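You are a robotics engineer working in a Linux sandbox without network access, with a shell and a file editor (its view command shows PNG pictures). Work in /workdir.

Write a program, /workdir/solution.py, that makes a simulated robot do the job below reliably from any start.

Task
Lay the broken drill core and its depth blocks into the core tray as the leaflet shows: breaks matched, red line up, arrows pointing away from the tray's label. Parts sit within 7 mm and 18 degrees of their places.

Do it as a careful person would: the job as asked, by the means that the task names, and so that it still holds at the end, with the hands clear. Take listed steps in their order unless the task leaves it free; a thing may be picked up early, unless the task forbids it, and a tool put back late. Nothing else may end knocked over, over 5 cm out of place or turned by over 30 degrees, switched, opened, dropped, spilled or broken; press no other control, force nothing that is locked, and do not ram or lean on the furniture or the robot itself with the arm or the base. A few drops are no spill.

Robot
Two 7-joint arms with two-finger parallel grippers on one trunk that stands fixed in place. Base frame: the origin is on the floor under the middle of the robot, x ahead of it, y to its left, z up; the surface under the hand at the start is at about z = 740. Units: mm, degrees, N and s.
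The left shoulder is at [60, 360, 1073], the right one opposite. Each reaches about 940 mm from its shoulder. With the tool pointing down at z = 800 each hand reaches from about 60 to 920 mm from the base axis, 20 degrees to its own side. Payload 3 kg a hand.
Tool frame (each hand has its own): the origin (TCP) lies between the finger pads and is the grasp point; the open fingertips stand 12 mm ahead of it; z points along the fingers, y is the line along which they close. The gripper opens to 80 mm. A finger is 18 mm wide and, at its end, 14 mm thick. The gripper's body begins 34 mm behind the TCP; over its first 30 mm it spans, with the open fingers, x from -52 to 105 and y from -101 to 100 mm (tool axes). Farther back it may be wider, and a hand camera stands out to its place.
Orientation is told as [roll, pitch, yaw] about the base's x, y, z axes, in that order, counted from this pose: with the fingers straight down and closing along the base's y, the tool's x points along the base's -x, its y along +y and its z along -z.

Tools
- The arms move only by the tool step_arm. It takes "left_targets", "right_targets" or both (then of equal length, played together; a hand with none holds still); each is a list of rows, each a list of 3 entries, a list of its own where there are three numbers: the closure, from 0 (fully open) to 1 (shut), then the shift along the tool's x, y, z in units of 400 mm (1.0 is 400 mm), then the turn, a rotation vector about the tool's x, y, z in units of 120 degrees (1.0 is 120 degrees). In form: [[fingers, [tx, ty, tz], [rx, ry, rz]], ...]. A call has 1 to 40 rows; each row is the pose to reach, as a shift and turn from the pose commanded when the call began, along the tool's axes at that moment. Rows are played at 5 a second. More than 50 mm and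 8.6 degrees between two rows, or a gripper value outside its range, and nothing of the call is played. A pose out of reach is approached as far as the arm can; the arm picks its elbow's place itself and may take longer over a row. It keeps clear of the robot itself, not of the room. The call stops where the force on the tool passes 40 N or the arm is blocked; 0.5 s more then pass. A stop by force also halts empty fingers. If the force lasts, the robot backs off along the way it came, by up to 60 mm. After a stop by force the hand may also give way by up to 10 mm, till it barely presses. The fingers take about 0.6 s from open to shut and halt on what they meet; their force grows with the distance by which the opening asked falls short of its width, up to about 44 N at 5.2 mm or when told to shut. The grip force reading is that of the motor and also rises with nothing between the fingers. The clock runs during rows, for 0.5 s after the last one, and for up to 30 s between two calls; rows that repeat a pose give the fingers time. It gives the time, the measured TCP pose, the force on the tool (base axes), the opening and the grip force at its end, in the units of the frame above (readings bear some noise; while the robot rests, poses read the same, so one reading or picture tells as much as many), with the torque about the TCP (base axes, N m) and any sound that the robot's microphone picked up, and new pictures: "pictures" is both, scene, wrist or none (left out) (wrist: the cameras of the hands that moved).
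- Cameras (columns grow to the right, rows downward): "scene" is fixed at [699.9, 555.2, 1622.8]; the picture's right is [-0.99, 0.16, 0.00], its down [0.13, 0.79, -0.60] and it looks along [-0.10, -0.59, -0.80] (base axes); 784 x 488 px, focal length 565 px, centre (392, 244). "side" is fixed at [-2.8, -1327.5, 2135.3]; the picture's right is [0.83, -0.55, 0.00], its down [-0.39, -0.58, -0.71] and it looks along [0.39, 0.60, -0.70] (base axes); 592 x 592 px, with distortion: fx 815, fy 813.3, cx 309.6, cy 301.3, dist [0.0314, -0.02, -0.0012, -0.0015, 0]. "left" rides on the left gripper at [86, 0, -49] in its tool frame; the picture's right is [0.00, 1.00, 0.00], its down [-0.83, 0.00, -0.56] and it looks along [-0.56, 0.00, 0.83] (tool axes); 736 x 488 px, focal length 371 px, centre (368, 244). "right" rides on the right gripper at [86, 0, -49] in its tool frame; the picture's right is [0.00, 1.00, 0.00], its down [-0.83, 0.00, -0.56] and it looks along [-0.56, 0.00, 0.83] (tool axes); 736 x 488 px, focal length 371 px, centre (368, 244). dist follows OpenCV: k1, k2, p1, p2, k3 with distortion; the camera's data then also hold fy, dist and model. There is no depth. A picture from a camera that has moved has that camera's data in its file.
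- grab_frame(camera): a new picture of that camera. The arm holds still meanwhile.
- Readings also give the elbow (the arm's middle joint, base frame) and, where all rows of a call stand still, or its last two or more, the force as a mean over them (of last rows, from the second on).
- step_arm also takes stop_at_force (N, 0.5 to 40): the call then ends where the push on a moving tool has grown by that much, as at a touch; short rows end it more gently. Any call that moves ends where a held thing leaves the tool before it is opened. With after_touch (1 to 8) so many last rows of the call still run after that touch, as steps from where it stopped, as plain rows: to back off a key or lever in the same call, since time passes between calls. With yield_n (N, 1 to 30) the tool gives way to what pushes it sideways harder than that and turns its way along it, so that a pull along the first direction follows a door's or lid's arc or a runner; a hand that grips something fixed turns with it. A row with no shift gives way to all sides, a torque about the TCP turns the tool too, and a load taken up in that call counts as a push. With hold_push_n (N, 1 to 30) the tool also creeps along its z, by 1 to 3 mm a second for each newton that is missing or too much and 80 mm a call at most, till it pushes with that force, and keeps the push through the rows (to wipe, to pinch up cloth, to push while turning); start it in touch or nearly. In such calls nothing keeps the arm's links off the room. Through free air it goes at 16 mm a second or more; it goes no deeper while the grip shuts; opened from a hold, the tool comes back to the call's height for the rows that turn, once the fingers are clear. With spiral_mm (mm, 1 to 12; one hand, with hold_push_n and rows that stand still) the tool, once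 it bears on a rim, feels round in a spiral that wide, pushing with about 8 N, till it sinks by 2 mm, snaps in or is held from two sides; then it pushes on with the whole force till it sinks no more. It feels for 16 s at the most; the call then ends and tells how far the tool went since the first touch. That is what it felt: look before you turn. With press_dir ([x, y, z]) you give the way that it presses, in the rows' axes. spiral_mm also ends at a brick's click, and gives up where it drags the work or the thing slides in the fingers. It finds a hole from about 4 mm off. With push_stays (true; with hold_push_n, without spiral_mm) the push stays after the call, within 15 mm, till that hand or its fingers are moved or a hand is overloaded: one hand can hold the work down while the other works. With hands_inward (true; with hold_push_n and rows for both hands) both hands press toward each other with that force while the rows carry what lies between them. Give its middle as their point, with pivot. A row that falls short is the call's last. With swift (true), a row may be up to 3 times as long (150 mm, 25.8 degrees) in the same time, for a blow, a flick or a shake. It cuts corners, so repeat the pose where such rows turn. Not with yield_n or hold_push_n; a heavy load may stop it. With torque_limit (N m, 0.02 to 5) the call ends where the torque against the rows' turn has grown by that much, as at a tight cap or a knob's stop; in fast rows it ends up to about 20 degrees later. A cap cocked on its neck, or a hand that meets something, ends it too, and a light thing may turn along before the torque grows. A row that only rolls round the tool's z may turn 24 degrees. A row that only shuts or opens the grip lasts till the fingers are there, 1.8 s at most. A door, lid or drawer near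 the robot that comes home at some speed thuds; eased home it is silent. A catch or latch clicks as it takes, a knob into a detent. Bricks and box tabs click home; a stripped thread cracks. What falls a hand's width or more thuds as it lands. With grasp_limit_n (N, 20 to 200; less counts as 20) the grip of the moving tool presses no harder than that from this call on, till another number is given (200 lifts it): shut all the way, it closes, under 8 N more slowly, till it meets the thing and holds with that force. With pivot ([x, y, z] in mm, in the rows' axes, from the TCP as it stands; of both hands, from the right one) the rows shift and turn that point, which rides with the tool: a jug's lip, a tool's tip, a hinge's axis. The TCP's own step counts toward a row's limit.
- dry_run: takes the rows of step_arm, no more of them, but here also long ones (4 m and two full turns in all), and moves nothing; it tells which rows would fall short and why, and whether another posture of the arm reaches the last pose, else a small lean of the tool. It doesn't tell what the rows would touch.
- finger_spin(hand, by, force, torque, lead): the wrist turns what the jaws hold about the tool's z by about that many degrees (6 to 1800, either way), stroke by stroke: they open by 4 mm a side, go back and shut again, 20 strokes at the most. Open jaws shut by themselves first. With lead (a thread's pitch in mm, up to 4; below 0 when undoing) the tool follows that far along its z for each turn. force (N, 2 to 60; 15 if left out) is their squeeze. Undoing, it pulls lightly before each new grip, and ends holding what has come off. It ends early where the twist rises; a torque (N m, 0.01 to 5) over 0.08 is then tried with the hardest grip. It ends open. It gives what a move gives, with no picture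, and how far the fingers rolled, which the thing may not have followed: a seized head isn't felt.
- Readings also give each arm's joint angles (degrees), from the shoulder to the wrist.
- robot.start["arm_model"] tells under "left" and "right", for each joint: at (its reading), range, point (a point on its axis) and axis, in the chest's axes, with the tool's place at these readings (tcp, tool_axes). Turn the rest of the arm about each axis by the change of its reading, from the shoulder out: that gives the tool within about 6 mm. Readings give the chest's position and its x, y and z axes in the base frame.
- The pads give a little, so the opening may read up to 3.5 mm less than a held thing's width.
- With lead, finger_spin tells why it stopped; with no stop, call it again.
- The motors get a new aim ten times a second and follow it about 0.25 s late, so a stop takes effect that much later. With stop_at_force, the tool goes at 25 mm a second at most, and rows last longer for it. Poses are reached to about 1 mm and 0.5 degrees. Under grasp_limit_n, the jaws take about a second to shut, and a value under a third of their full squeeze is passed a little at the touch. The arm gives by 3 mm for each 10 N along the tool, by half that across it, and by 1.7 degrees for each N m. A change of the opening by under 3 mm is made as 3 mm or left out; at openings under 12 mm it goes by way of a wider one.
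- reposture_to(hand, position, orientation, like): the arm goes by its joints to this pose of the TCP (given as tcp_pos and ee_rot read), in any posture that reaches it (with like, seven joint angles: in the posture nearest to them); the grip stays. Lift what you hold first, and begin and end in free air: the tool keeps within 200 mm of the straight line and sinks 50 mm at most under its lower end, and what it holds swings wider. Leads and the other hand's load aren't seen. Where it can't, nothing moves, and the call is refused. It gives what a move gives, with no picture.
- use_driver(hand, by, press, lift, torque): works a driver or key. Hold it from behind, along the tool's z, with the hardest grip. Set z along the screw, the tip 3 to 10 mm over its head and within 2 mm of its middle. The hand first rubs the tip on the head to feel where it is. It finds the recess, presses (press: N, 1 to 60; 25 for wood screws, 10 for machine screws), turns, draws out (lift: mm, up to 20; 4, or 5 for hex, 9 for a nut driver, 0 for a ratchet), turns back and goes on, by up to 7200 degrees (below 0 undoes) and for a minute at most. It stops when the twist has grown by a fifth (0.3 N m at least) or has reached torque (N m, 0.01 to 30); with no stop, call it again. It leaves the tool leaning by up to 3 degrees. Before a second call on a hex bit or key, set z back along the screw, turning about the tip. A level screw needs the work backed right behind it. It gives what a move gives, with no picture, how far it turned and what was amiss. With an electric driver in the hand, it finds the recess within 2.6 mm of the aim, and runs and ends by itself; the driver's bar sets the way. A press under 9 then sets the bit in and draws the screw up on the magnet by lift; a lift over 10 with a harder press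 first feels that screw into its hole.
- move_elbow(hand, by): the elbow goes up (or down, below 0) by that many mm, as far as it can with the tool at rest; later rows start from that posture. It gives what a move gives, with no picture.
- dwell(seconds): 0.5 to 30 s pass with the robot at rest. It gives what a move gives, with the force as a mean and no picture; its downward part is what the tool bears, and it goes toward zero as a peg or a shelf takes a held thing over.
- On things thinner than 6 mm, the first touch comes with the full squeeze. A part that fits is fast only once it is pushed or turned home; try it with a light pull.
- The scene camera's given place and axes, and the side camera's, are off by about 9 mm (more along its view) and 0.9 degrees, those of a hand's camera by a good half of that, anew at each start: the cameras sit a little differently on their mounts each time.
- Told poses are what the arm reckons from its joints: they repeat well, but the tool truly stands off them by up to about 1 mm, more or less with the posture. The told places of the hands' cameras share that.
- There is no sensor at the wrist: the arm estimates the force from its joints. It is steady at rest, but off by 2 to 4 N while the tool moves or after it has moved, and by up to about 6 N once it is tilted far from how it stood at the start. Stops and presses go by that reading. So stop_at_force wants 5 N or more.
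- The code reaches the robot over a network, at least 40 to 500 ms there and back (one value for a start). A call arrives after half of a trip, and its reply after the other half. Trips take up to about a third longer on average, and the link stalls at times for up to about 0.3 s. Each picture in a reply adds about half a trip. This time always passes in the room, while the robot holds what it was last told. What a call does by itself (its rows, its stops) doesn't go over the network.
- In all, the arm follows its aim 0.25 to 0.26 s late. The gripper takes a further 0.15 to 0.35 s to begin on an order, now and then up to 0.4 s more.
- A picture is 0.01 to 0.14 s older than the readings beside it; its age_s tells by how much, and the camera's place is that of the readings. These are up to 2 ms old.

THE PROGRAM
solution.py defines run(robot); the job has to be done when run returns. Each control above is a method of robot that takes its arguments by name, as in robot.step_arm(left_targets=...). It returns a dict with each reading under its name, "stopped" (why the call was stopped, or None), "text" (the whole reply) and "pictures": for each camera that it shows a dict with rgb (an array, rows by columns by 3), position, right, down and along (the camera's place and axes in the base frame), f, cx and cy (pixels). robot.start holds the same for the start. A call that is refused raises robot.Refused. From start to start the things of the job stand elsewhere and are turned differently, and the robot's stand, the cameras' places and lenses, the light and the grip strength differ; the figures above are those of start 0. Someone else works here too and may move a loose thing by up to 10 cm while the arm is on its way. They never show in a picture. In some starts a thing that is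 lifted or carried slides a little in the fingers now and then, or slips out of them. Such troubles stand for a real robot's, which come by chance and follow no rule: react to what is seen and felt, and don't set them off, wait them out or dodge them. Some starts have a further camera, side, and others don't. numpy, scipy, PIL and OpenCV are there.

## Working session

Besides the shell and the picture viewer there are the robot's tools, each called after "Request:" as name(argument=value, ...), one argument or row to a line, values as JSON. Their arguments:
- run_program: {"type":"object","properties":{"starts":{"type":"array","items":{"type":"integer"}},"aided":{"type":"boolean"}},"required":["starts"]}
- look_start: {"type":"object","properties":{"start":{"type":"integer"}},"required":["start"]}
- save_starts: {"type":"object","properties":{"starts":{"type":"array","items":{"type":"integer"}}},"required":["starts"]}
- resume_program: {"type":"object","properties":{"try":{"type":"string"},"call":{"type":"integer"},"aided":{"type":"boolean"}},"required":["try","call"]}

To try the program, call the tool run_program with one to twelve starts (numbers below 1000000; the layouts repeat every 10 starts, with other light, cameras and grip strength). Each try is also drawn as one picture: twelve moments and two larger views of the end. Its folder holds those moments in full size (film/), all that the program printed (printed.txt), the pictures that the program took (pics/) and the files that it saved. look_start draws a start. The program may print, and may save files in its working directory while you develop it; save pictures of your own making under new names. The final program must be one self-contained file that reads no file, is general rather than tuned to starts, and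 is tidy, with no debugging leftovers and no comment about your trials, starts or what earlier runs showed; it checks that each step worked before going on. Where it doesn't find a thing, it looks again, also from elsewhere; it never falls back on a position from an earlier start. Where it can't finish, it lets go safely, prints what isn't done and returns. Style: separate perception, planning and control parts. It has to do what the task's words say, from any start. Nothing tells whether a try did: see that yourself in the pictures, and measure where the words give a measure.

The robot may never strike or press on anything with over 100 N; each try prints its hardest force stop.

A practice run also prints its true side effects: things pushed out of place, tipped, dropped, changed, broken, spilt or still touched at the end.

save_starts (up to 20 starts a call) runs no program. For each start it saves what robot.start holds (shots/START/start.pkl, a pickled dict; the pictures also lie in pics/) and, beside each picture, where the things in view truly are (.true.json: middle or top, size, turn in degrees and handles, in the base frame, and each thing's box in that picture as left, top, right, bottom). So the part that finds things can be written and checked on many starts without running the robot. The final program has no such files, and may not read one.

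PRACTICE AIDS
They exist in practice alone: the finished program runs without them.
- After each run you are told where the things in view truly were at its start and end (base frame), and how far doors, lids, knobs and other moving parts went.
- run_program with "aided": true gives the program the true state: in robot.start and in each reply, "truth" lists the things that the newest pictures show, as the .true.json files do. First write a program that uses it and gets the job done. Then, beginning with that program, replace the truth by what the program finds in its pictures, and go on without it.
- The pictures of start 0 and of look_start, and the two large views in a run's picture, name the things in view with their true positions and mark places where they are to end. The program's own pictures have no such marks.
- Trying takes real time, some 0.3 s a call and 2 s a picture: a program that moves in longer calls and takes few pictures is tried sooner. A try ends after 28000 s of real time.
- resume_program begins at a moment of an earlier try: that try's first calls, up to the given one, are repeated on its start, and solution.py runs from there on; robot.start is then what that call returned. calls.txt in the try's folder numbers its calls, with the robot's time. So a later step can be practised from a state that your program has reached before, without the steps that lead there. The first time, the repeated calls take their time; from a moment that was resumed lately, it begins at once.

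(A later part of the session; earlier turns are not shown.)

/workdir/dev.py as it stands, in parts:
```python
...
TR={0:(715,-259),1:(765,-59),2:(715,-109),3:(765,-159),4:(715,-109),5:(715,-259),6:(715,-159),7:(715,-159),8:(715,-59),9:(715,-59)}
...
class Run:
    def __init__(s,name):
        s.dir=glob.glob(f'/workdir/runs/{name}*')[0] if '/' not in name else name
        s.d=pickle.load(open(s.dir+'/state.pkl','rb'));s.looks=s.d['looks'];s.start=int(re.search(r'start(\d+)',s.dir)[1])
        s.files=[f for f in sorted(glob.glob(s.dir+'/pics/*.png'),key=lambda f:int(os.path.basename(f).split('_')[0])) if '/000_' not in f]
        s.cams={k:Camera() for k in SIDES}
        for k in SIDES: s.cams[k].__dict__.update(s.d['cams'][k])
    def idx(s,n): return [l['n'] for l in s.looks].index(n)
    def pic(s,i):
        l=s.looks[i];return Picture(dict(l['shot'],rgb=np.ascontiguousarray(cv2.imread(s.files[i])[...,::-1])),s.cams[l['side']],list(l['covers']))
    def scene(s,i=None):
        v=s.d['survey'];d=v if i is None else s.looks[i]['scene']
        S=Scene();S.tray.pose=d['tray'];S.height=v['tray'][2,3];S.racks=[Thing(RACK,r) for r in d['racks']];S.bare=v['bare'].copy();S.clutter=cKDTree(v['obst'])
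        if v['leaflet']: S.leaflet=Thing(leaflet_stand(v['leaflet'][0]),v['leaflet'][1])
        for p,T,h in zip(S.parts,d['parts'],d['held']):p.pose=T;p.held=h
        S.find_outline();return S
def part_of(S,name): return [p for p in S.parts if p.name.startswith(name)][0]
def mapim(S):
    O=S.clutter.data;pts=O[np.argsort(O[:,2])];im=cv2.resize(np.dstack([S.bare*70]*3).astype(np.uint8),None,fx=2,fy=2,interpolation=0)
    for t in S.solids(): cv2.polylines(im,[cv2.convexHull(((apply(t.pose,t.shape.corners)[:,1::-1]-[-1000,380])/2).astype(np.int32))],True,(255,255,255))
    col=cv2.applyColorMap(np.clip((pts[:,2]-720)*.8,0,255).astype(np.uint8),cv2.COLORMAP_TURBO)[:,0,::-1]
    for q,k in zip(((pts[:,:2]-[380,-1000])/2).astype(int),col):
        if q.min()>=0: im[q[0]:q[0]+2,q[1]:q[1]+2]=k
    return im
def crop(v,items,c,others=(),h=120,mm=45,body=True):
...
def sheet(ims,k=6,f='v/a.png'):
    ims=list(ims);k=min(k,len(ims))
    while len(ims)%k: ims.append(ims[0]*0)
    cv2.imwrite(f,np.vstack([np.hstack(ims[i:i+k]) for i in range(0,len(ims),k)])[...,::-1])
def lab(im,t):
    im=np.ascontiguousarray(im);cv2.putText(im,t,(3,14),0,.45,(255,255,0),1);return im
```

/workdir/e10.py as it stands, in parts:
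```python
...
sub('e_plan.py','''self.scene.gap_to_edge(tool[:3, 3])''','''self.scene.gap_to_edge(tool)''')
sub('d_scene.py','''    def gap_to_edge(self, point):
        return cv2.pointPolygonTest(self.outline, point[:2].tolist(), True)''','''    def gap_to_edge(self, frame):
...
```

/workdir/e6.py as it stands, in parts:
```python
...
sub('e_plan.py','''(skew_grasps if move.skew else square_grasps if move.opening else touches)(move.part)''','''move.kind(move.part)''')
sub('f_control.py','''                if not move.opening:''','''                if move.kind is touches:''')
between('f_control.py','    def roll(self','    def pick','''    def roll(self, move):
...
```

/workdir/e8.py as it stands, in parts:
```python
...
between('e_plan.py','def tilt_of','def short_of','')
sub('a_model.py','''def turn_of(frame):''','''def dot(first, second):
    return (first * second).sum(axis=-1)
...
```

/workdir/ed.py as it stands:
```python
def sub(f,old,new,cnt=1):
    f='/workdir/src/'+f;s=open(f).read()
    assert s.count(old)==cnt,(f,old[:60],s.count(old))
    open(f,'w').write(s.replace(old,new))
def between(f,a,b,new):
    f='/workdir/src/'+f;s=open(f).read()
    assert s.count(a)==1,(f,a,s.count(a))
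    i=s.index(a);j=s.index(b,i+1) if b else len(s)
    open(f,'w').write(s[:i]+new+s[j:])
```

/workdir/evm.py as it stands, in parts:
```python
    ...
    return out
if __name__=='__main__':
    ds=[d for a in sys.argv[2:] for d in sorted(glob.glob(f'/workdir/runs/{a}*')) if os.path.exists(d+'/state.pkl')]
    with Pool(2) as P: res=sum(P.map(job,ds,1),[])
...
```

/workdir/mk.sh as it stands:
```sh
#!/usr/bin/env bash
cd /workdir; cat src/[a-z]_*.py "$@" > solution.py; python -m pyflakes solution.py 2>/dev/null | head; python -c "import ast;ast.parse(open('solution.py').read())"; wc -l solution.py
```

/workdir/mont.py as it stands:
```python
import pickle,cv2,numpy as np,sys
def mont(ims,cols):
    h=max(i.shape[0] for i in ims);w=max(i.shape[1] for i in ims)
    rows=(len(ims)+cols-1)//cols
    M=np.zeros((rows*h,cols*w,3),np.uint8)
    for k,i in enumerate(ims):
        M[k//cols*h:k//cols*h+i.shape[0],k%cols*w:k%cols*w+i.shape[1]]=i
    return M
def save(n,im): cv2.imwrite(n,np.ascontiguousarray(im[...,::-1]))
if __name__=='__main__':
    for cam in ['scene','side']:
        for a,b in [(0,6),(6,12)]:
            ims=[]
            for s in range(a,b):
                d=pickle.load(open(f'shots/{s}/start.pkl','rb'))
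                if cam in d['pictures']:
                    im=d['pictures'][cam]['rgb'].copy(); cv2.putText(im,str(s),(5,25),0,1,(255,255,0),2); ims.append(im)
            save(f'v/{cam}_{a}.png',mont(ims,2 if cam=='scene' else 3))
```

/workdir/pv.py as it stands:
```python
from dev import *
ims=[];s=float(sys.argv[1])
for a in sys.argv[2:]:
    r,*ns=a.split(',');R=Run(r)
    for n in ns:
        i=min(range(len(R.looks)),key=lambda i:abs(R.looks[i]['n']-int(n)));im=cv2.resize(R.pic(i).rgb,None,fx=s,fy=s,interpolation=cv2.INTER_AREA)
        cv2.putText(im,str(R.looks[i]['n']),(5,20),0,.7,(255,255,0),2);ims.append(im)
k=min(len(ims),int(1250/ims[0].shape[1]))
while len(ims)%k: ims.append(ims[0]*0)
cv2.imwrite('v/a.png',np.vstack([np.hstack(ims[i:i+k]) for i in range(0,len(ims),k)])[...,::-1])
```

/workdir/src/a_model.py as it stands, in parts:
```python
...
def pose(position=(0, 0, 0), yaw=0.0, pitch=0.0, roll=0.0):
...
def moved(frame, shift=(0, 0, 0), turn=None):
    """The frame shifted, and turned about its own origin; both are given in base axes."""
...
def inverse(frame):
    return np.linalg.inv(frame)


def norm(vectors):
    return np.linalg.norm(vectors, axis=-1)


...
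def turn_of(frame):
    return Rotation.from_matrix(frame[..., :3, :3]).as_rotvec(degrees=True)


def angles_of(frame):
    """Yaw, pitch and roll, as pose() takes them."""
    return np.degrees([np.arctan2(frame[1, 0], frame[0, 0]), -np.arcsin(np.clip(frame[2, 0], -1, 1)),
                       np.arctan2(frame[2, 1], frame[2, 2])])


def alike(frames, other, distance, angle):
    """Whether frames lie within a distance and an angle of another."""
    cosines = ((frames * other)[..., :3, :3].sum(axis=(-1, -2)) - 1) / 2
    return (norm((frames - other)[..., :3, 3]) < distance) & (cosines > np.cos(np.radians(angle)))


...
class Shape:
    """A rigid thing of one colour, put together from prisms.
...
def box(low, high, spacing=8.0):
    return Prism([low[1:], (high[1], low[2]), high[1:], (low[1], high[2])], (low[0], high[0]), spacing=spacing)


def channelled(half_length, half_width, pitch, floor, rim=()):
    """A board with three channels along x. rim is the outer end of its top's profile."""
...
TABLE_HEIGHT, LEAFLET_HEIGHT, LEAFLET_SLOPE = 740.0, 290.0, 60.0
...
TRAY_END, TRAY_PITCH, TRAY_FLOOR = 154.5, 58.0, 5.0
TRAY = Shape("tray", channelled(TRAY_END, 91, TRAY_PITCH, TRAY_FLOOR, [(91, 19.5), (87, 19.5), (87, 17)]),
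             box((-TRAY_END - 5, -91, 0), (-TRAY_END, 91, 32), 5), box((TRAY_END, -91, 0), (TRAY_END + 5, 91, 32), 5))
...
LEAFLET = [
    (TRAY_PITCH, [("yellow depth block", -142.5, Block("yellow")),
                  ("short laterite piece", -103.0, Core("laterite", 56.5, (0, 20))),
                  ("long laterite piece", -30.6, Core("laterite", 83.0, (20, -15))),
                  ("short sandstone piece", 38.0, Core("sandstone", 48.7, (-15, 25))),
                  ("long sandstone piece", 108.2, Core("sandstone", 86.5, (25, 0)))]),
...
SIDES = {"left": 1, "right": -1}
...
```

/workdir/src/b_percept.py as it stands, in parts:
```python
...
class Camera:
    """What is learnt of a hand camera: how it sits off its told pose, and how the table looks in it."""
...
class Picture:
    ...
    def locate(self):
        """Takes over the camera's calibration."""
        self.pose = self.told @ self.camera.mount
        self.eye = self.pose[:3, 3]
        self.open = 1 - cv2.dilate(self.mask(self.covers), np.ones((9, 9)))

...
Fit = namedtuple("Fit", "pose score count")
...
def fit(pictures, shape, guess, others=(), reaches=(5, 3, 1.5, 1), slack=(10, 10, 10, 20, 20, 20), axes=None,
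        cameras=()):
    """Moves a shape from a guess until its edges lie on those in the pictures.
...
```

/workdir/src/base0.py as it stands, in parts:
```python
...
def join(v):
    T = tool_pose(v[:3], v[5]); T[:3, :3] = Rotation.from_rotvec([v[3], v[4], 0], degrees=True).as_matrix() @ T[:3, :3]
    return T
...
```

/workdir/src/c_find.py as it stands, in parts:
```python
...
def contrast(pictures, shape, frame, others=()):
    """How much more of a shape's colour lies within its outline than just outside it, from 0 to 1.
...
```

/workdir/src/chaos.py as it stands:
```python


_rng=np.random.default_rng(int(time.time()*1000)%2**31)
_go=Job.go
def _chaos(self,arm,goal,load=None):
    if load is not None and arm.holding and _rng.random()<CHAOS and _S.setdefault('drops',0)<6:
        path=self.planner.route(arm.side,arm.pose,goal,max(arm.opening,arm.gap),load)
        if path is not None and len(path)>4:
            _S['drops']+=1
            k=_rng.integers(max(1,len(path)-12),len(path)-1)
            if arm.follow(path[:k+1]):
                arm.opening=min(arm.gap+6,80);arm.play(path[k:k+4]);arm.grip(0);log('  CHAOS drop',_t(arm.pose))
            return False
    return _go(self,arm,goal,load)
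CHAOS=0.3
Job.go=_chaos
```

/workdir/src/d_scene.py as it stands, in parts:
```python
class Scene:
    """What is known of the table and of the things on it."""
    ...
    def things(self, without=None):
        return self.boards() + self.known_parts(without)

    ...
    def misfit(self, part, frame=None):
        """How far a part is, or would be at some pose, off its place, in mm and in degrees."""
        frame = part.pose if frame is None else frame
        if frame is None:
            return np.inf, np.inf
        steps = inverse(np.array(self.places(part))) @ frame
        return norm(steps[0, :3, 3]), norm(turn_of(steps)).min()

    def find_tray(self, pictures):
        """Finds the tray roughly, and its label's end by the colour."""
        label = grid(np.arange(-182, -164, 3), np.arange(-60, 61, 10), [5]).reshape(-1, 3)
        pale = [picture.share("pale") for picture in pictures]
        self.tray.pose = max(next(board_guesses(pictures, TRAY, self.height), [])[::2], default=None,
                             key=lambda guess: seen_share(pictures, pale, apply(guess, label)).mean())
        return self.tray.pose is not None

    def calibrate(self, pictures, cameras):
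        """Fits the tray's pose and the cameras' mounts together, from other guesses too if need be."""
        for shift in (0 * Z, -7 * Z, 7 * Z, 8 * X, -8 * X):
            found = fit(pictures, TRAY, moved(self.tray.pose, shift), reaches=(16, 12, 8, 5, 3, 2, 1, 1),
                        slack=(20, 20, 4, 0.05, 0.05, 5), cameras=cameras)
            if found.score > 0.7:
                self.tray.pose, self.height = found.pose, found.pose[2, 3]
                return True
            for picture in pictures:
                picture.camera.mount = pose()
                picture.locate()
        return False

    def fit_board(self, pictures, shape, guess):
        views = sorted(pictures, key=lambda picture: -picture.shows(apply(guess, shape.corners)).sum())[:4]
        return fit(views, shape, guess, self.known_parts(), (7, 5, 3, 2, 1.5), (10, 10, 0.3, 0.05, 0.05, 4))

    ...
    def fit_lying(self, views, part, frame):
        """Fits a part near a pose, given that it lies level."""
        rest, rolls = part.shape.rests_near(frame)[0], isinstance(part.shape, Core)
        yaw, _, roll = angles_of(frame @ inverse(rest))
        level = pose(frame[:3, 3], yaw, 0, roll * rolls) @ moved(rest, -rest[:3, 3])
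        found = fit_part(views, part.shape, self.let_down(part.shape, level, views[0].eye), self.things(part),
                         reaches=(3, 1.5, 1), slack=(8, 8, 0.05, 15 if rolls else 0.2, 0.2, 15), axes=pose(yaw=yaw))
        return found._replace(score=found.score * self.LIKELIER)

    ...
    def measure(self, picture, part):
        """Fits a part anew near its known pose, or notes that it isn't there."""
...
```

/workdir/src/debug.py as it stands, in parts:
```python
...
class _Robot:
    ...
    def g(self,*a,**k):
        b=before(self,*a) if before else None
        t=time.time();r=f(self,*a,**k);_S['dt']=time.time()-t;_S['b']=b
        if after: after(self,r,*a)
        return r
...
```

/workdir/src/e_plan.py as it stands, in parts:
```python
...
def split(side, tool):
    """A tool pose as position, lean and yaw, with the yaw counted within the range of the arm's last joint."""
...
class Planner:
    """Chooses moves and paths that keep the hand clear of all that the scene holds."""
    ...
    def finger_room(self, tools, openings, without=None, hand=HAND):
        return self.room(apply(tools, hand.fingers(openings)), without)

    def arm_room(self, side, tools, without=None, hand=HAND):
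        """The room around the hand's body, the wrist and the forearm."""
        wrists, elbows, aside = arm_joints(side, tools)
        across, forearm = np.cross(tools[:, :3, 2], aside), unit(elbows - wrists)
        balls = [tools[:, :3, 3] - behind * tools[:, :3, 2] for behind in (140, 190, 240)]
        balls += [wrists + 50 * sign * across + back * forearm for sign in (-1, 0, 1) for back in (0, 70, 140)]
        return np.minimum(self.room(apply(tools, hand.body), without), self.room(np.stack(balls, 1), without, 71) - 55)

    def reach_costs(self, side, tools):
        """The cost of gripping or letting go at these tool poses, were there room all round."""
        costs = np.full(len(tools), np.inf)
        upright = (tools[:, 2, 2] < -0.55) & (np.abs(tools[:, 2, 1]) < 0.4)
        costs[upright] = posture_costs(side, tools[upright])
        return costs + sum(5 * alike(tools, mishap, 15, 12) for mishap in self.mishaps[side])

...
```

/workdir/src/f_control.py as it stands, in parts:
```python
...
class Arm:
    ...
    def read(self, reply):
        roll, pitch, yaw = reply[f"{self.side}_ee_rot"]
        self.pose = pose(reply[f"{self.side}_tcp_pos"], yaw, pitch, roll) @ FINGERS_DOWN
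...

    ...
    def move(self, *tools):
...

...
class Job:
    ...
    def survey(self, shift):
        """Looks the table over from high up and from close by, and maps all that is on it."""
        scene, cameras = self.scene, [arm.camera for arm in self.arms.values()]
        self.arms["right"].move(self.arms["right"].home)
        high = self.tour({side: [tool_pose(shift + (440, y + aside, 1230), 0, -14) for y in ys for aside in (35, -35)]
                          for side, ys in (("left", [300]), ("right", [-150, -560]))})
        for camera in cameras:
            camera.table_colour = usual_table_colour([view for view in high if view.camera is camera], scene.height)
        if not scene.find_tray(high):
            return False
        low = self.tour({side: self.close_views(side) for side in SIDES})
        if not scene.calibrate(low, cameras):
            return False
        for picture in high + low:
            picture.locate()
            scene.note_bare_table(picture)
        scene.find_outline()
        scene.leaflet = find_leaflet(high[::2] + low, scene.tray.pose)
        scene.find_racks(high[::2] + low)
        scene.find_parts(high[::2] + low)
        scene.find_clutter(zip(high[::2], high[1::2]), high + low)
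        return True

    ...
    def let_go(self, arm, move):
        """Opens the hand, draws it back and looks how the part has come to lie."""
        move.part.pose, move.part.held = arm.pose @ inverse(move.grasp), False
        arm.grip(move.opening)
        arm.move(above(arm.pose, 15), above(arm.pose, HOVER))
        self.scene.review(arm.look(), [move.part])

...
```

```bash
cd /workdir && cat > evc.py <<'E'
# replays the calibration of runs
from dev import *
from multiprocessing import Pool
def job(d):
    R=Run(d)
    for c in R.cams.values(): c.mount=pose()
    P=[R.pic(i) for i in range(20)];high,low=P[:6],P[6:]
    S=Scene();S.find_tray(high);g=S.tray.pose[:3,3].copy();t=time.time();ok=S.calibrate(low,list(R.cams.values()));t=time.time()-t
    sc=[fit([p],TRAY,S.tray.pose,reaches=(1,),slack=(.001,)*6) for p in low]
    T=np.r_[TR[R.start%10],740]-[0,.5,0]
    return '%s %s guess %s err %s %s %s %.0fs'%(d[-11:],ok,(g-T)[:2].round(),(S.tray.pose[:3,3]-T).round(1),' '.join('%s'%np.r_[c.mount[:3,3],turn_of(c.mount)].round(1) for c in R.cams.values()),''.join('%d'%min(9,10*s.score) if s.count>60 else '.' for s in sc),t)
if __name__=='__main__':
    ds=[d for a in sys.argv[1:] for d in sorted(glob.glob(f'/workdir/runs/{a}*')) if os.path.exists(d+'/state.pkl')]
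    with Pool(2) as P:
        for l in P.imap(job,ds): print(re.sub(' +',' ',l))
E
python evc.py 014 016 018 019; python pv.py .42 019_start33,$(python -c "
from dev import *
print(','.join(str(l['n']) for l in Run('019_start33').looks[6:20]))")
```

```text
014_start10 True guess [-3. -4.] err [-0.2 -1. 0.1] [-1.2 -4.8 6.6 -0.4 0.5 0.1] [ 0.9 -3.4 3.3 -0.4 0.4 -0. ] 99988879998988 7s
014_start12 True guess [ 1. -2.] err [-0.1 0. 0.6] [ 3.2 -2.1 -1.4 -0.4 -0.5 -0.1] [ 2.7 4.2 -3.7 0.6 -0. 0.2] 99987879888888 7s
014_start13 True guess [-5. -0.] err [ 0.1 0.1 -0.3] [ 0.9 -0.6 1.3 -0.1 -0.1 -0.4] [ 0.6 1.8 5.3 -0. 0.1 -0.2] 89988878998998 7s
014_start15 False guess [1. 4.] err [1. 3.5 0. ] [0. 0. 0. 0. 0. 0.] [0. 0. 0. 0. 0. 0.] 42212213231012 21s
016_start21 True guess [-5. 4.] err [ 0.4 0.5 -0.2] [ 4.5 2.2 4.5 -0.1 -0.4 -0.6] [-5.4 1.7 -0. 0.6 0.3 0.3] 89987878888887 6s
016_start23 True guess [-1. 4.] err [-0.3 -0.9 0.6] [-6.1 2.5 2.1 -0.2 0.1 -0.7] [-1.2 2.5 -5.7 0.3 -0.1 0.3] 99988878888888 6s
016_start25 True guess [ 1. 12.] err [-0.4 0.5 0.1] [ 0.8 3. -2.1 -0.1 0.3 -0.1] [ -4.2 -1.7 -13.2 0.1 -0.5 0.3] 99887878999999 6s
/016_start9 True guess [-3. -0.] err [-0. -0.3 -0. ] [-3.7 3.1 5.1 0.1 -0.6 0.5] [-1.5 -1. -3.7 -0.3 0.2 0. ] 99988879998999 6s
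018_start31 True guess [ 3. -0.] err [-0.3 -0.9 -0. ] [ 0.5 -2.5 -0.1 0.1 0.4 0.1] [ 2.2 -1.5 -0.1 0.1 0.1 -0.2] 99988878997898 8s
018_start34 True guess [9. 2.] err [-0.2 0.2 -0.1] [-3.6 -0.8 2.2 0. -0.1 0.2] [ -0.3 0.6 -16.3 0.5 0.1 -0.2] 99988879999988 7s
018_start35 True guess [ 5. -0.] err [-0.5 -0.2 -0.1] [-1.5 1.9 -0.5 0.2 -0.1 -0. ] [ 1.7 -4.7 -1.1 0.1 -0.4 0.3] 89988878989998 7s
018_start38 True guess [-3. -0.] err [ 0. -0.9 0.3] [ 4.6 5.2 -3.1 -0.1 0.5 0.3] [-0.6 2.8 3.8 -0.1 0.4 -0.2] 89987878998888 6s
018_start39 True guess [1. 8.] err [ 0. -0.5 -0.2] [ 0.9 0.5 0.1 -0.4 0.2 0.5] [-2.1 -3. 4.6 0.1 -0.2 -0.3] 99987878999988 7s
019_start30 True guess [5. 4.] err [ 0.4 -0.5 0.5] [-2. -1.2 -0.3 0. 0.2 -0.6] [-0.8 -8.3 0.4 0. -0.3 0.3] 89988879999999 8s
019_start32 True guess [ 1. 10.] err [ 0.2 0.6 -0.6] [ -5. -0.9 -11.2 -0.1 -0.6 -0.1] [-3.2 -1.1 -4.7 -0. -0.4 0.2] 99987879987998 6s
019_start33 True guess [11. 8.] err [1.9 2.6 1.6] [ 2. -6.5 -2.2 0.5 -0.3 0. ] [-6.1 -0.3 3.8 0.5 0.1 0.1] 59978877994787 6s
019_start36 True guess [-3. -0.] err [ 0.2 -0.5 -0.1] [ 1.5 -0.5 -7.5 -0. 0.1 -0.4] [ 4.3 -1.5 -5.5 -0.4 -0.1 -0. ] 99988879998988 6s
019_start37 True guess [-3. 12.] err [0.6 0.5 0.4] [-2.3 3.2 5.4 -0.2 -0.2 0.2] [ -7. 2.4 -10.3 0.1 -0.3 0.4] 77978878999999 6s
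019_start41 True guess [7. 4.] err [0.6 1. 0.3] [-2.5 -2. -0.8 0.3 -0.2 -0.1] [-0.2 -0.7 10.7 0.6 0.2 0.2] 99888879899697 5s
```

View /workdir/v/a.png

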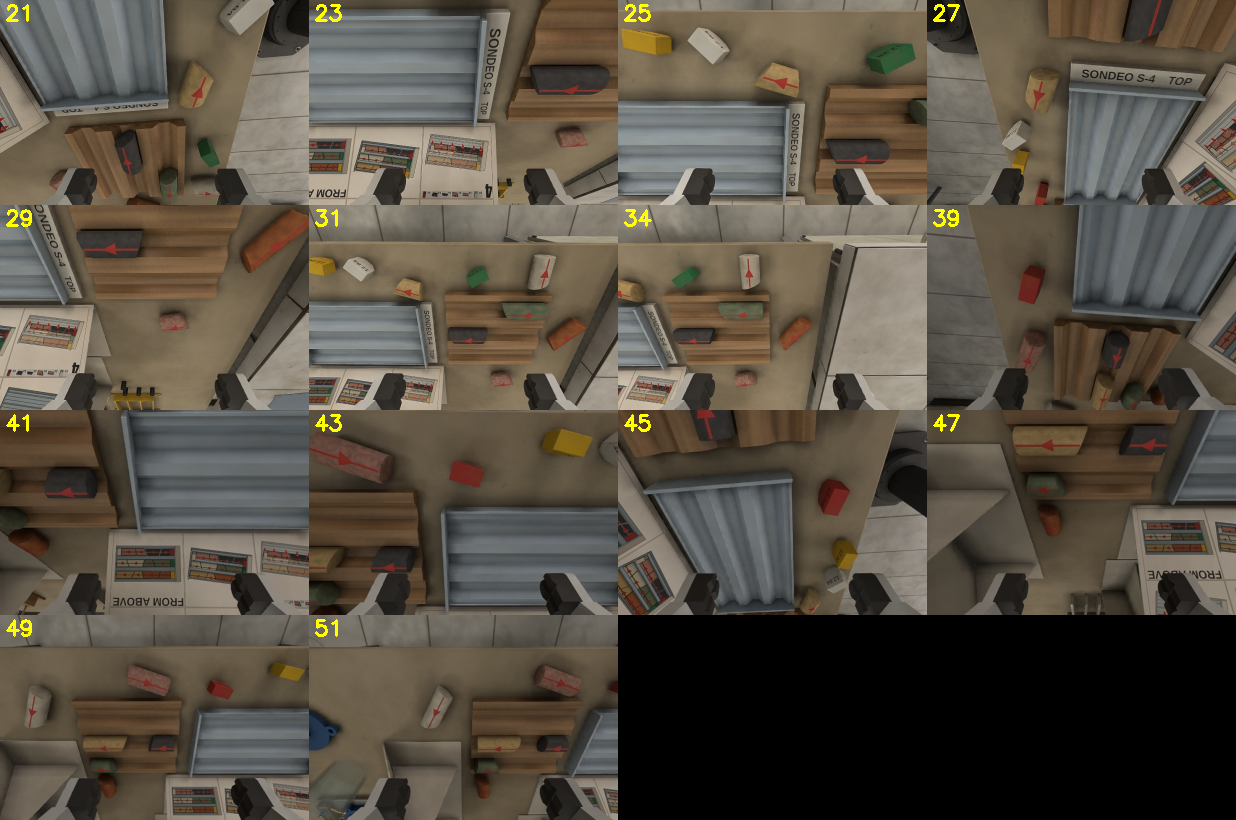

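```bash
cd /workdir && cat > t37.py <<'E'
from dev import *
from multiprocessing import Pool
def job(d):
    R=Run(d);cams=list(R.cams.values())
    for c in cams: c.mount=pose()
    P=[R.pic(i) for i in range(20)];high,low=P[:6],P[6:]
    S=Scene();S.find_tray(high);T=np.r_[TR[R.start%10],740]-[0,.5,0];out=[];g=S.tray.pose
    for k in range(4):
        f=fit(low,TRAY,moved(g,(740-g[2,3])*Z),reaches=(16,12,8,5,3,2,1,1),slack=(20,20,4,.05,.05,5),cameras=cams);g=f.pose
        sc=[fit([p],TRAY,g,reaches=(1,),slack=(.001,)*6) for p in low]
        out.append('%s %.3f err %s %s %s'%(d[-11:],f.score,(g[:3,3]-T).round(1),' '.join('%s'%np.r_[c.mount[:3,3],turn_of(c.mount)].round(1) for c in cams),''.join('%d'%min(9,10*s.score) if s.count>60 else '.' for s in sc)))
    return '\n'.join(out)
if __name__=='__main__':
    ds=[d for a in sys.argv[1:] for d in sorted(glob.glob(f'/workdir/runs/{a}*')) if os.path.exists(d+'/state.pkl')]
    with Pool(2) as P:
        for l in P.imap(job,ds): print(re.sub(' +',' ',l))
E
python t37.py 019_start33 019_start37 019_start41 018_start31
```

```text
019_start33 0.779 err [1.9 2.6 1.6] [ 2. -6.5 -2.2 0.5 -0.3 0. ] [-6.1 -0.3 3.8 0.5 0.1 0.1] 59978877994787
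019_start33 0.869 err [-0.1 0.7 0.1] [-0.3 -9.3 -2.4 0.5 -0.3 -0.1] [-7.8 -2.5 3.8 0.6 0.1 0. ] 88988879998788
019_start33 0.870 err [-0.1 0.7 0.1] [-0.3 -9.3 -2.4 0.5 -0.3 -0.1] [-7.8 -2.5 3.8 0.6 0.1 0. ] 88988879998788
019_start33 0.869 err [-0.1 0.7 0.1] [-0.3 -9.3 -2.4 0.5 -0.3 -0.1] [-7.8 -2.5 3.8 0.5 0.1 0. ] 88988879998788
019_start37 0.878 err [0.6 0.5 0.4] [-2.3 3.2 5.4 -0.2 -0.2 0.2] [ -7. 2.4 -10.3 0.1 -0.3 0.4] 77978878999999
019_start37 0.885 err [0.6 0.5 0.3] [-2.3 3.3 5.5 -0.2 -0.2 0.2] [ -6.9 2.3 -10.2 0.1 -0.3 0.4] 77988878999998
019_start37 0.888 err [0.6 0.5 0.2] [-2.3 3.2 5.5 -0.2 -0.2 0.2] [ -6.9 2.2 -10.1 0. -0.3 0.4] 78988879999998
019_start37 0.889 err [0.6 0.5 0.1] [-2.3 3.2 5.6 -0.2 -0.2 0.2] [ -6.9 2.1 -10.1 0. -0.3 0.4] 78988879999998
019_start41 0.874 err [0.6 1. 0.3] [-2.5 -2. -0.8 0.3 -0.2 -0.1] [-0.2 -0.7 10.7 0.6 0.2 0.2] 99888879899697
019_start41 0.875 err [0.6 1.1 0.2] [-2.5 -2. -0.8 0.3 -0.2 -0.1] [-0.2 -0.7 10.7 0.6 0.2 0.2] 99888879899698
019_start41 0.875 err [0.6 1.1 0.2] [-2.5 -2. -0.8 0.3 -0.2 -0.1] [-0.2 -0.8 10.7 0.6 0.2 0.2] 99888879899698
019_start41 0.874 err [0.6 1.1 0.2] [-2.5 -2. -0.8 0.3 -0.2 -0.1] [-0.2 -0.8 10.7 0.6 0.2 0.2] 99888879899698
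018_start31 0.880 err [-0.3 -0.9 -0. ] [ 0.5 -2.5 -0.1 0.1 0.4 0.1] [ 2.2 -1.5 -0.1 0.1 0.1 -0.2] 99988878997898
018_start31 0.881 err [-0.3 -0.9 -0.1] [ 0.5 -2.5 -0.1 0.1 0.4 0.1] [ 2.3 -1.5 -0.1 0.1 0.1 -0.2] 99988878997898
018_start31 0.878 err [-0.3 -0.9 -0.1] [ 0.5 -2.5 -0.1 0.1 0.4 0.1] [ 2.3 -1.5 -0.1 0.1 0.1 -0.2] 99988878997898
018_start31 0.878 err [-0.3 -0.9 -0.1] [ 0.5 -2.5 -0.1 0.1 0.4 0.1] [ 2.3 -1.6 -0.1 0.1 0.1 -0.2] 99988878997898
```

```bash
cd /workdir && cat > t38.py <<'E'
from dev import *
from multiprocessing import Pool
def job(d):
    R=Run(d);cams=list(R.cams.values());rng=np.random.default_rng(R.start)
    P=[R.pic(i) for i in range(20)];high,low=P[:6],P[6:]
    g0=fit(low,TRAY,R.scene().tray.pose,reaches=(12,8,5,3,2,1),slack=(20,20,4,.05,.05,5),cameras=cams).pose
    true=[p.told@p.camera.mount for p in P];out=[]
    for trial in range(4):
        off={id(c):moved(pose(),rng.normal(0,[5.5,5.5,9]),rng.normal(0,.5,3)) for c in cams}
        for c in cams: c.mount=pose()
        for p,t in zip(P,true): p.told=t@off[id(p.camera)];p.locate()
        S=Scene();S.find_tray(high);g=S.tray.pose;l='%s g%s'%(d[-7:],(g-g0)[:2,3].round())
        for k in range(3):
            f=fit(low,TRAY,moved(g,(740-g[2,3])*Z),reaches=(16,12,8,5,3,2,1),slack=(20,20,4,.05,.05,5),cameras=cams);g=f.pose
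            l+=' | %.3f %.1f'%(f.score,norm((g-g0)[:3,3]))
            if norm((g-g0)[:3,3])<.4 and f.score>.85: break
        out.append(l)
    return '\n'.join(out)
if __name__=='__main__':
    ds=[d for a in sys.argv[1:] for d in sorted(glob.glob(f'/workdir/runs/{a}*')) if os.path.exists(d+'/state.pkl')]
    with Pool(2) as P:
        for l in P.imap(job,ds): print(re.sub(' +',' ',l))
E
timeout 570 python t38.py 019 018 016 > o0.txt; wc -l o0.txt; grep "|.*|" o0.txt
```

```text
60 o0.txt
start32 g[ 9. 17.] | 0.454 12.1 | 0.696 3.5 | 0.866 0.0
start32 g[1. 5.] | 0.725 0.5 | 0.868 0.1
start36 g[ 13. -12.] | 0.625 4.8 | 0.887 0.1
start37 g[-16. -21.] | 0.548 18.5 | 0.600 13.9 | 0.636 13.2
start37 g[ 8. -1.] | 0.733 1.5 | 0.887 0.1
start37 g[-12. 7.] | 0.459 14.9 | 0.374 12.1 | 0.366 9.9
start31 g[ 7. 20.] | 0.570 11.8 | 0.879 0.0
start31 g[-9. 0.] | 0.622 0.7 | 0.703 0.3 | 0.876 0.1
start31 g[-13. 4.] | 0.723 4.5 | 0.879 0.0
start34 g[5. 9.] | 0.617 0.4 | 0.738 0.3 | 0.910 0.0
start38 g[-7. 8.] | 0.519 7.7 | 0.871 0.1
start38 g[9. 0.] | 0.538 3.6 | 0.869 0.0
start39 g[17. 8.] | 0.434 15.7 | 0.465 15.7 | 0.424 15.1
start21 g[-13. 3.] | 0.450 6.2 | 0.534 1.5 | 0.583 0.9
start21 g[ 3. -1.] | 0.629 0.4 | 0.846 0.0 | 0.846 0.1
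start21 g[-17. 11.] | 0.410 15.2 | 0.423 14.5 | 0.427 11.6
start21 g[-1. -1.] | 0.847 0.1 | 0.846 0.0 | 0.846 0.0
start23 g[-25. 4.] | 0.454 17.7 | 0.489 16.7 | 0.492 16.6
start25 g[-11. 3.] | 0.520 4.6 | 0.668 0.3 | 0.910 0.0
_start9 g[13. -8.] | 0.716 11.5 | 0.722 10.2 | 0.903 0.0
```

```bash
cd /workdir && python - <<'E'
s=open('t38.py').read()
s=s.replace("        for k in range(3):\n","""        g=fit(low,Shape('tray',box((-TRAY_END,-91,0),(TRAY_END,91,19.5)),*TRAY.prisms[1:]),g,reaches=(40,30,22,16,12),slack=(20,20,4,.05,.05,5),cameras=cams).pose
        l+=' %.1f'%norm((g-g0)[:3,3])
        for k in range(3):\n""").replace("reaches=(16,12,8,5,3,2,1)","reaches=(8,6,5,3,2,1,1)").replace("f.score>.85","f.score>.84")
open('t38.py','w').write(s)
E
timeout 570 python t38.py 019 018 016 > o0.txt; wc -l o0.txt; grep "|.*|" o0.txt; awk '{print $(NF-3)}' o0.txt | sort -n | tail -5
```

```text
60 o0.txt
0.6
0.6
0.6
0.7
0.7
```

```bash
cd /workdir && cat > e.py <<'E'
from ed import *
between('a_model.py','TRAY = Shape(','LABEL = ','''TRAY_WALLS = [box((x, -91, 0), (x + 5, 91, 32), 5) for x in (-TRAY_END - 5, TRAY_END)]
TRAY = Shape("tray", channelled(TRAY_END, 91, TRAY_PITCH, TRAY_FLOOR, [(91, 19.5), (87, 19.5), (87, 17)]), *TRAY_WALLS)
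PLAIN_TRAY = Shape("tray", box((-TRAY_END, -91, 0), (TRAY_END, 91, 19.5)), *TRAY_WALLS)
''')
between('d_scene.py','    def calibrate(','    def fit_board','''    def calibrate(self, pictures, cameras):
        """Fits the tray's pose and the cameras' mounts together; at first without the channels, which look alike."""
        found = Fit(self.tray.pose, 0.0, 0)
        for _ in range(3):
            for shape, reaches in ((PLAIN_TRAY, (40, 30, 22, 16, 12)), (TRAY, (8, 6, 5, 3, 2, 1, 1))):
                found = fit(pictures, shape, moved(found.pose, (TABLE_HEIGHT - found.pose[2, 3]) * Z), (), reaches,
                            (20, 20, 4, 0.05, 0.05, 5), cameras=cameras)
            if found.score > self.BEYOND_DOUBT:
                break
        self.tray.pose, self.height = found.pose, found.pose[2, 3]
        return found.score > 0.7

''')
sub('f_control.py','''        scene, cameras = self.scene, [arm.camera for arm in self.arms.values()]
''','''        scene, cameras = self.scene, [Camera() for _ in SIDES]
        for arm, camera in zip(self.arms.values(), cameras):
            arm.camera = camera
''')
E
python e.py; python evc.py 014 016 018 019 | cut -c1-60,110-; cat > t39.py <<'E'
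from dev import *
R=Run('019_start33');i=R.idx(130);S=R.scene(i);P=Planner(S);p=part_of(S,'short laterite')
print(p.pose[:3,3],angles_of(p.pose))
for kind in (square_grasps,skew_grasps):
    g=kind(p);T=p.pose@g.tools
    c=P.reach_costs('right',T);ok=c<np.inf;print(kind.__name__,len(T),ok.sum())
    if ok.any(): print(P.finger_room(T[ok],g.openings[ok],p).max(),P.arm_room('right',T[ok],p).max())
cv2.imwrite('v/b.png',mapim(S)[...,::-1])
E
python t39.py; python pv.py .8 019_start33,122,130; python -c "
import cv2,numpy as np
a=cv2.imread('v/a.png');b=cv2.imread('v/b.png');b=cv2.resize(b,(a.shape[1],b.shape[0]*a.shape[1]//b.shape[1]));cv2.imwrite('v/a.png',np.vstack([a,b]))"
```

```text
014_start10 True guess [-3. -4.] err [-0.2 -1. 0.1] [-1.3 -4] 89988879998988 8s
014_start12 True guess [ 1. -2.] err [-0. 0. 0.5] [ 3.2 -2.1 99987879888888 10s
014_start13 True guess [-5. -0.] err [ 0.1 0.1 -0.3] [ 0.9 -.2] 89988878988998 8s
014_start15 False guess [1. 4.] err [ 0. -0.2 0.2] [-2.3 -1.99978874221121 20s
016_start21 True guess [-5. 4.] err [ 0.5 0.5 -0.2] [ 4.5 2.89987878888887 8s
016_start23 True guess [-1. 4.] err [-0.2 -0.9 0.5] [-6.2 2. 99988878888888 8s
016_start25 True guess [ 1. 12.] err [-0.4 0.5 0.1] [ 0.8 3..3] 99887879999999 8s
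/016_start9 True guess [-3. -0.] err [ 0. -0.3 -0.1] [-3.7 399988879998999 8s
018_start31 True guess [ 3. -0.] err [-0.3 -0.9 -0.1] [ 0.5 .2] 99988878987898 7s
018_start34 True guess [9. 2.] err [-0.2 0.2 -0.1] [-3.6 -0.] 99988879999988 11s
018_start35 True guess [ 5. -0.] err [-0.4 -0.2 -0.2] [-1.5 0.3] 99988878989998 9s
018_start38 True guess [-3. -0.] err [ 0. -1. 0.2] [ 4.5 5. 9987878998888 7s
018_start39 True guess [1. 8.] err [ 0. -0.5 -0.3] [ 0.8 0.499988878999988 7s
019_start30 True guess [5. 4.] err [ 0.4 -0.5 0.4] [-2.1 -1.89988879999999 7s
019_start32 True guess [ 1. 10.] err [ 0.3 0.6 -0.7] [ -5. - 0.2] 99988879987998 9s
019_start33 True guess [11. 8.] err [-0.1 0.7 0.1] [-0.3 -9. 78988879998788 9s
019_start36 True guess [-3. -0.] err [ 0.2 -0.5 -0.1] [ 1.5 1 -0. ] 99988879998988 7s
019_start37 True guess [-3. 12.] err [0.6 0.5 0.2] [-2.3 3.2] 78988878999998 7s
019_start41 True guess [7. 4.] err [0.6 1. 0.1] [-2.5 -2.1 -9888879899698 8s
[ 983.51 -534.28  759.56] [-171.34   -0.02   -0.59]
square_grasps 14478 0
skew_grasps 14988 0
```

View /workdir/v/a.png

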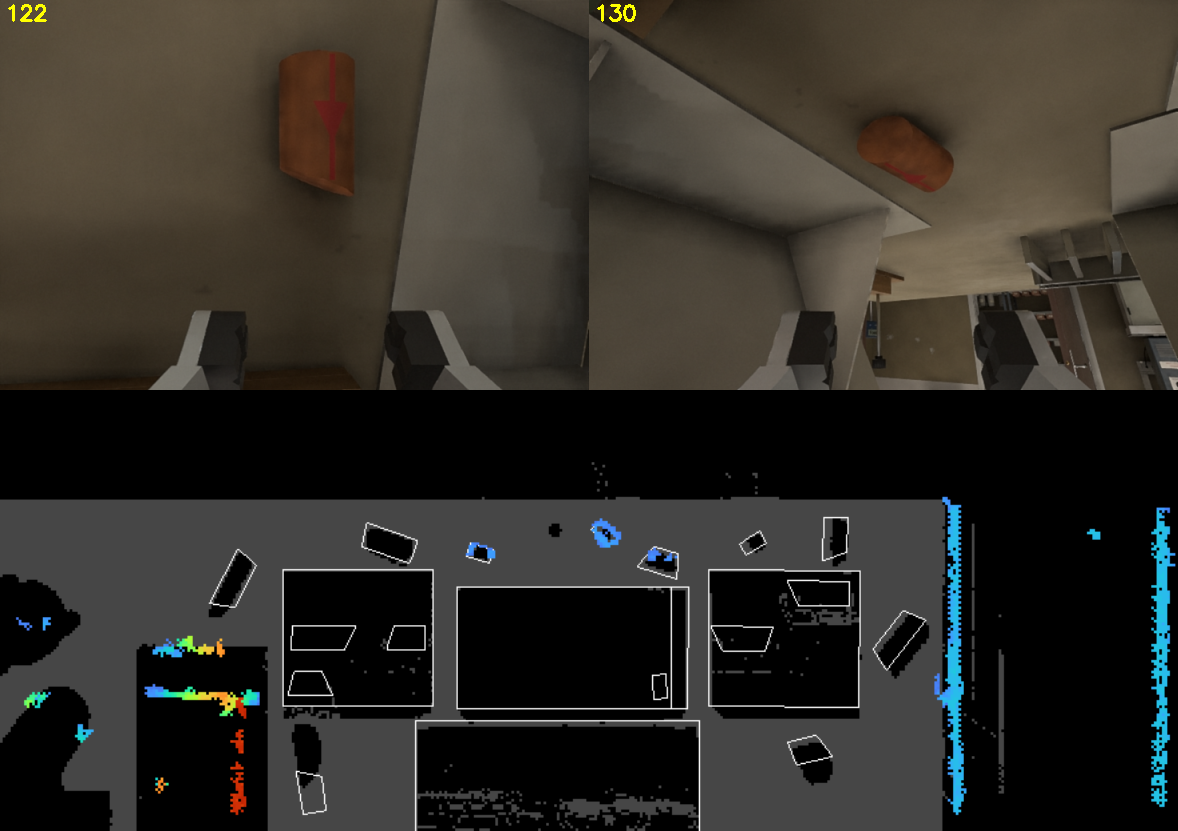

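```bash
cd /workdir && grep "short laterite" runs/019_start33/log.txt | grep -v SEARCHED | sed 's/  */ /g' | cut -c1-130 | awk 'NR<4 || NR%3==0'; cat > t40.py <<'E'
from dev import *
for d in sorted(glob.glob('/workdir/runs/01[2-9]*')):
    if not os.path.exists(d+'/state.pkl'): continue
    R=Run(d);last={};held={}
    for l in R.looks:
        for k,(n,_,_) in enumerate([r for _,row in LEAFLET for r in row]):
            if l['scene']['held'][k]: last.pop(n,None);continue
            t=l['truth'].get(n)
            if t:
                c=np.array(t['centre'])
                if n in last and norm(c-last[n][0])>15: print(d[-11:],last[n][1],l['n'],n,last[n][0],c,'%.0f'%norm(c-last[n][0]),t['tilt'])
                last[n]=c,l['n']
E
python t40.py | grep -v "^016_start2[135]"
```

```text
119 253 LAY short laterite piece [ 909.1 -540.5 759.6][-171.6 -0. -0.8]
119 253 plan short laterite piece right 30.7 squar open 44 lift 0.0 REST [ 604. -184. 759.6][-45. -0. 0.] 3.9s
122 266 measure short laterite piece [ 983.5 -534.3 759.6][-171.3 -0. -0.6] ERR [-2.7 -0.8 1.6] -0 scores [0. 0. 9.8 9.8 9.8]
966 2050 LAY short laterite piece [1000.9 -530. 759.6][-171. 0. -1.1]
1025 2195 LAY short laterite piece [1000.9 -530. 759.6][-171. 0. -1.1]
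014_start13 262 270 short granite piece [ 603. -188.  758.] [ 596. -242.  758.] 54 126
015_start15 120 122 short laterite piece [ 581. -748.  758.] [ 544. -811.  758.] 73 40
015_start15 122 124 short laterite piece [ 544. -811.  758.] [ 557. -838.  758.] 30 54
/016_start9 383 385 long marl piece [687. 446. 758.] [661. 456. 758.] 28 90
/016_start9 461 469 short marl piece [ 951. -344.  758.] [ 985. -353.  758.] 35 72
/017_start1 81 88 short basalt piece [ 926. -366.  758.] [ 909. -364.  758.] 17 54
017_start19 55 62 short marl piece [ 951. -344.  758.] [ 935. -339.  758.] 17 54
/017_start5 53 58 short marl piece [ 892. -640.  758.] [ 888. -613.  758.] 27 57
/017_start5 58 60 short marl piece [ 888. -613.  758.] [ 872. -616.  758.] 16 108
/017_start9 57 61 short marl piece [ 951. -344.  758.] [ 922. -324.  758.] 35 54
/017_start9 116 122 short marl piece [ 566. -568.  758.] [ 562. -601.  758.] 33 108
018_start31 291 298 short basalt piece [ 926. -366.  758.] [ 909. -364.  758.] 17 54
018_start31 330 337 short basalt piece [ 600. -119.  758.] [ 600. -102.  758.] 17 0
018_start35 321 328 short granite piece [ 550. -175.  758.] [ 550. -193.  758.] 18 18
018_start38 102 108 short sandstone piece [562. 103. 758.] [557.   2. 758.] 101 126
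018_start38 128 135 short sandstone piece [557.   2. 758.] [572.  -6. 758.] 17 72
018_start38 138 145 short sandstone piece [572.  -6. 758.] [587. -14. 758.] 17 18
018_start39 129 138 short sandstone piece [ 543. -276.  758.] [ 559. -332.  758.] 58 144
018_start39 247 253 short marl piece [ 951. -344.  758.] [ 922. -327.  758.] 34 18
018_start39 395 402 long basalt piece [542. 173. 758.] [541. 190. 758.] 17 0
019_start33 119 122 short laterite piece [ 905. -544.  758.] [ 983. -534.  758.] 79 0
```

```bash
cd /workdir && cat > t35.py <<'E'
from dev import *
ims=[]
for a in sys.argv[1:]:
    run,n,name=a.split(',');n=int(n)
    R=Run(run);i=R.idx(n);S=R.scene(i);v=R.pic(i)
    p=part_of(S,name);b=p.pose
    a=S.fit_lying([v],p,p.pose)
    print(name,'lying',a.score,'edge',fit([v],p.shape,a.pose,S.things(p),reaches=(1,),slack=(.01,)*6).score,'contrast',contrast([v],p.shape,a.pose,S.things(p)),S.misfit(p,a.pose),S.misfit(p))
    o=S.things(p)
    S.measure(v,p)
    if p.pose is not None: print('   chosen','edge',fit([v],p.shape,p.pose,S.things(p),reaches=(1,),slack=(.01,)*6).score,'contrast',contrast([v],p.shape,p.pose,S.things(p)),S.misfit(p))
    ims+=[lab(crop(v,[(p.shape,T)],a.pose[:3,3],o,h=150,mm=55),name) for T in(a.pose,p.pose)]
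sheet(ims,4)
E
python t35.py 019_start30,229,red 019_start32,159,green; grep -B3 -A6 "^229 .*measure" runs/019_start30/log.txt | sed 's/  */ /g' | cut -c1-150
```

```text
red lying 0.4156627891061236 edge 0.46068406182602417 contrast 0.841161862980574 (np.float64(2.5591651198312313), np.float64(1.0054465865151117)) (np.float64(4.8801822304673665), np.float64(0.24833806504195172))
   chosen edge 0.7352907779353525 contrast 0.9539559810098688 (np.float64(5.096185418719325), np.float64(30.22284215462592))
green lying 0.43395806776197804 edge 0.50893210468281 contrast 0.8058685930310923 (np.float64(3.842811453386143), np.float64(2.047759441475349)) (np.float64(6.122765433376275), np.float64(0.27917067698374287))
   chosen edge 0.7486434890471814 contrast 0.9607315438445063 (np.float64(3.1024090726078515), np.float64(14.19951065302601))
225 561 hold [ 2.4 0.1 -2. ][ 0.1 -0.7 0. ] ERR [-0. -1.3 -1.3] -1
225 561 tray True [ 715.5 -259.7 740.5][-89.9 -0. 0. ]
227 568 grip l 44 gap 44.6 [ 657.4 -115.1 785.3] yaw -90 tilt 1 lean -0 F [1.2 0. 0.2]
229 570 measure red depth block PLACE [ 3.7 -0.8 3.4][ -1.1 -29.8 -4.7] ERR [-1.4 -5.9 3.8] -1 scores [4.2 4. 0. 4.1 2.1 2.2 2.4 3. 2.4 5.8 1.5 2.7 2.
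229 570 SEARCHED red depth block True
229 570 plan red depth block right 1.3 squar open 44 lift 0.0 GOAL 0.1s
235 588 measure red depth block PLACE [-2.1 0.7 0.1][-0. 0.1 -0. ] ERR [ 0.1 -0.2 0.4] 0 scores [ 3. 3.1 3.8 10. 3.6 2.8 4.1 3.6 15.7]
235 588 SEARCHED red depth block True
235 588 LAY short basalt piece [ 708.3 -488. 766.5][-90.7 -0. -0.3]
235 588 SEARCHED short basalt piece True
```

View /workdir/v/a.png

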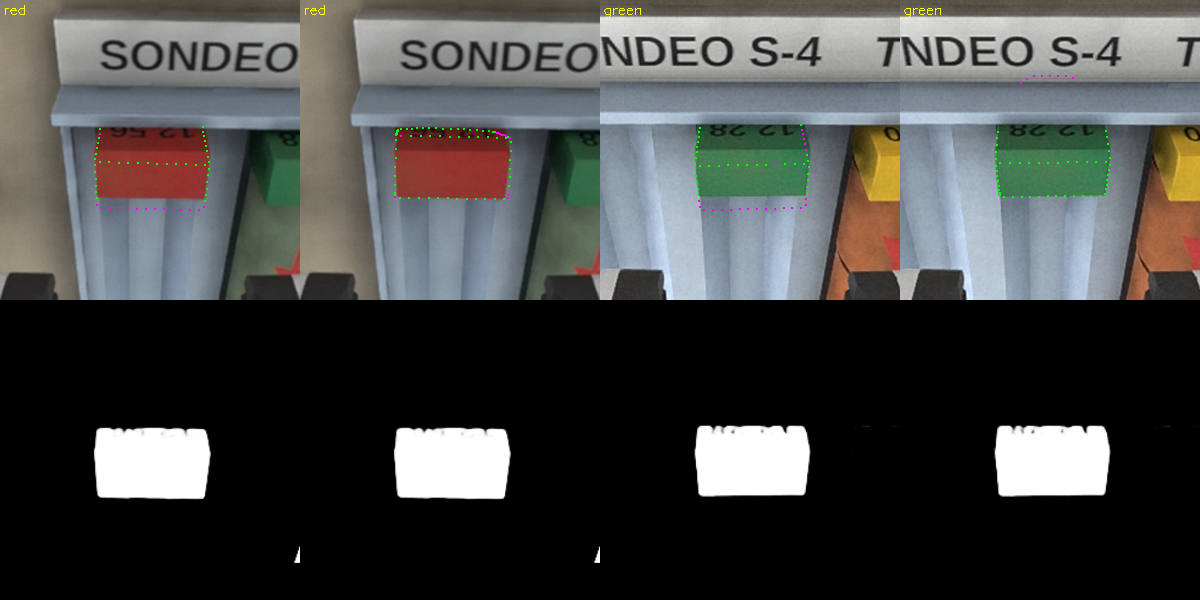

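```bash
cd /workdir && cat > e.py <<'E'
from ed import *
sub('d_scene.py','''                         reaches=(3, 1.5, 1), slack=(8''','''                         slack=(8''')
sub('f_control.py','''move.part.pose, move.part.held = arm.pose @ inverse(move.grasp), False''','''move.part.pose, move.part.held = moved(arm.pose @ inverse(move.grasp), -move.lift * Z), False''')
E
python e.py; python t35.py 019_start30,229,red 019_start32,159,green; sed -i 's/==1100/==1400/' src/debug.py; ./mk.sh src/debug.py src/chaos.py
```

```text
red lying 0.9921089063458581 edge 0.9591836734693877 contrast 0.9645503256140286 (np.float64(2.2173670340568146), np.float64(0.4999514647613251)) (np.float64(4.8801822304673665), np.float64(0.24833806504195172))
   chosen edge 0.9591836734693877 contrast 0.9645503256140286 (np.float64(2.2173670340568146), np.float64(0.4999514647613251))
green lying 0.4841279516698705 edge 0.5014655979193333 contrast 0.8382766028008093 (np.float64(2.535212496803688), np.float64(2.0023960126566265)) (np.float64(6.122765433376275), np.float64(0.27917067698374287))
   chosen edge 0.7486434890471814 contrast 0.9607315438445063 (np.float64(3.1024090726078515), np.float64(14.19951065302601))
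1947 solution.py
```

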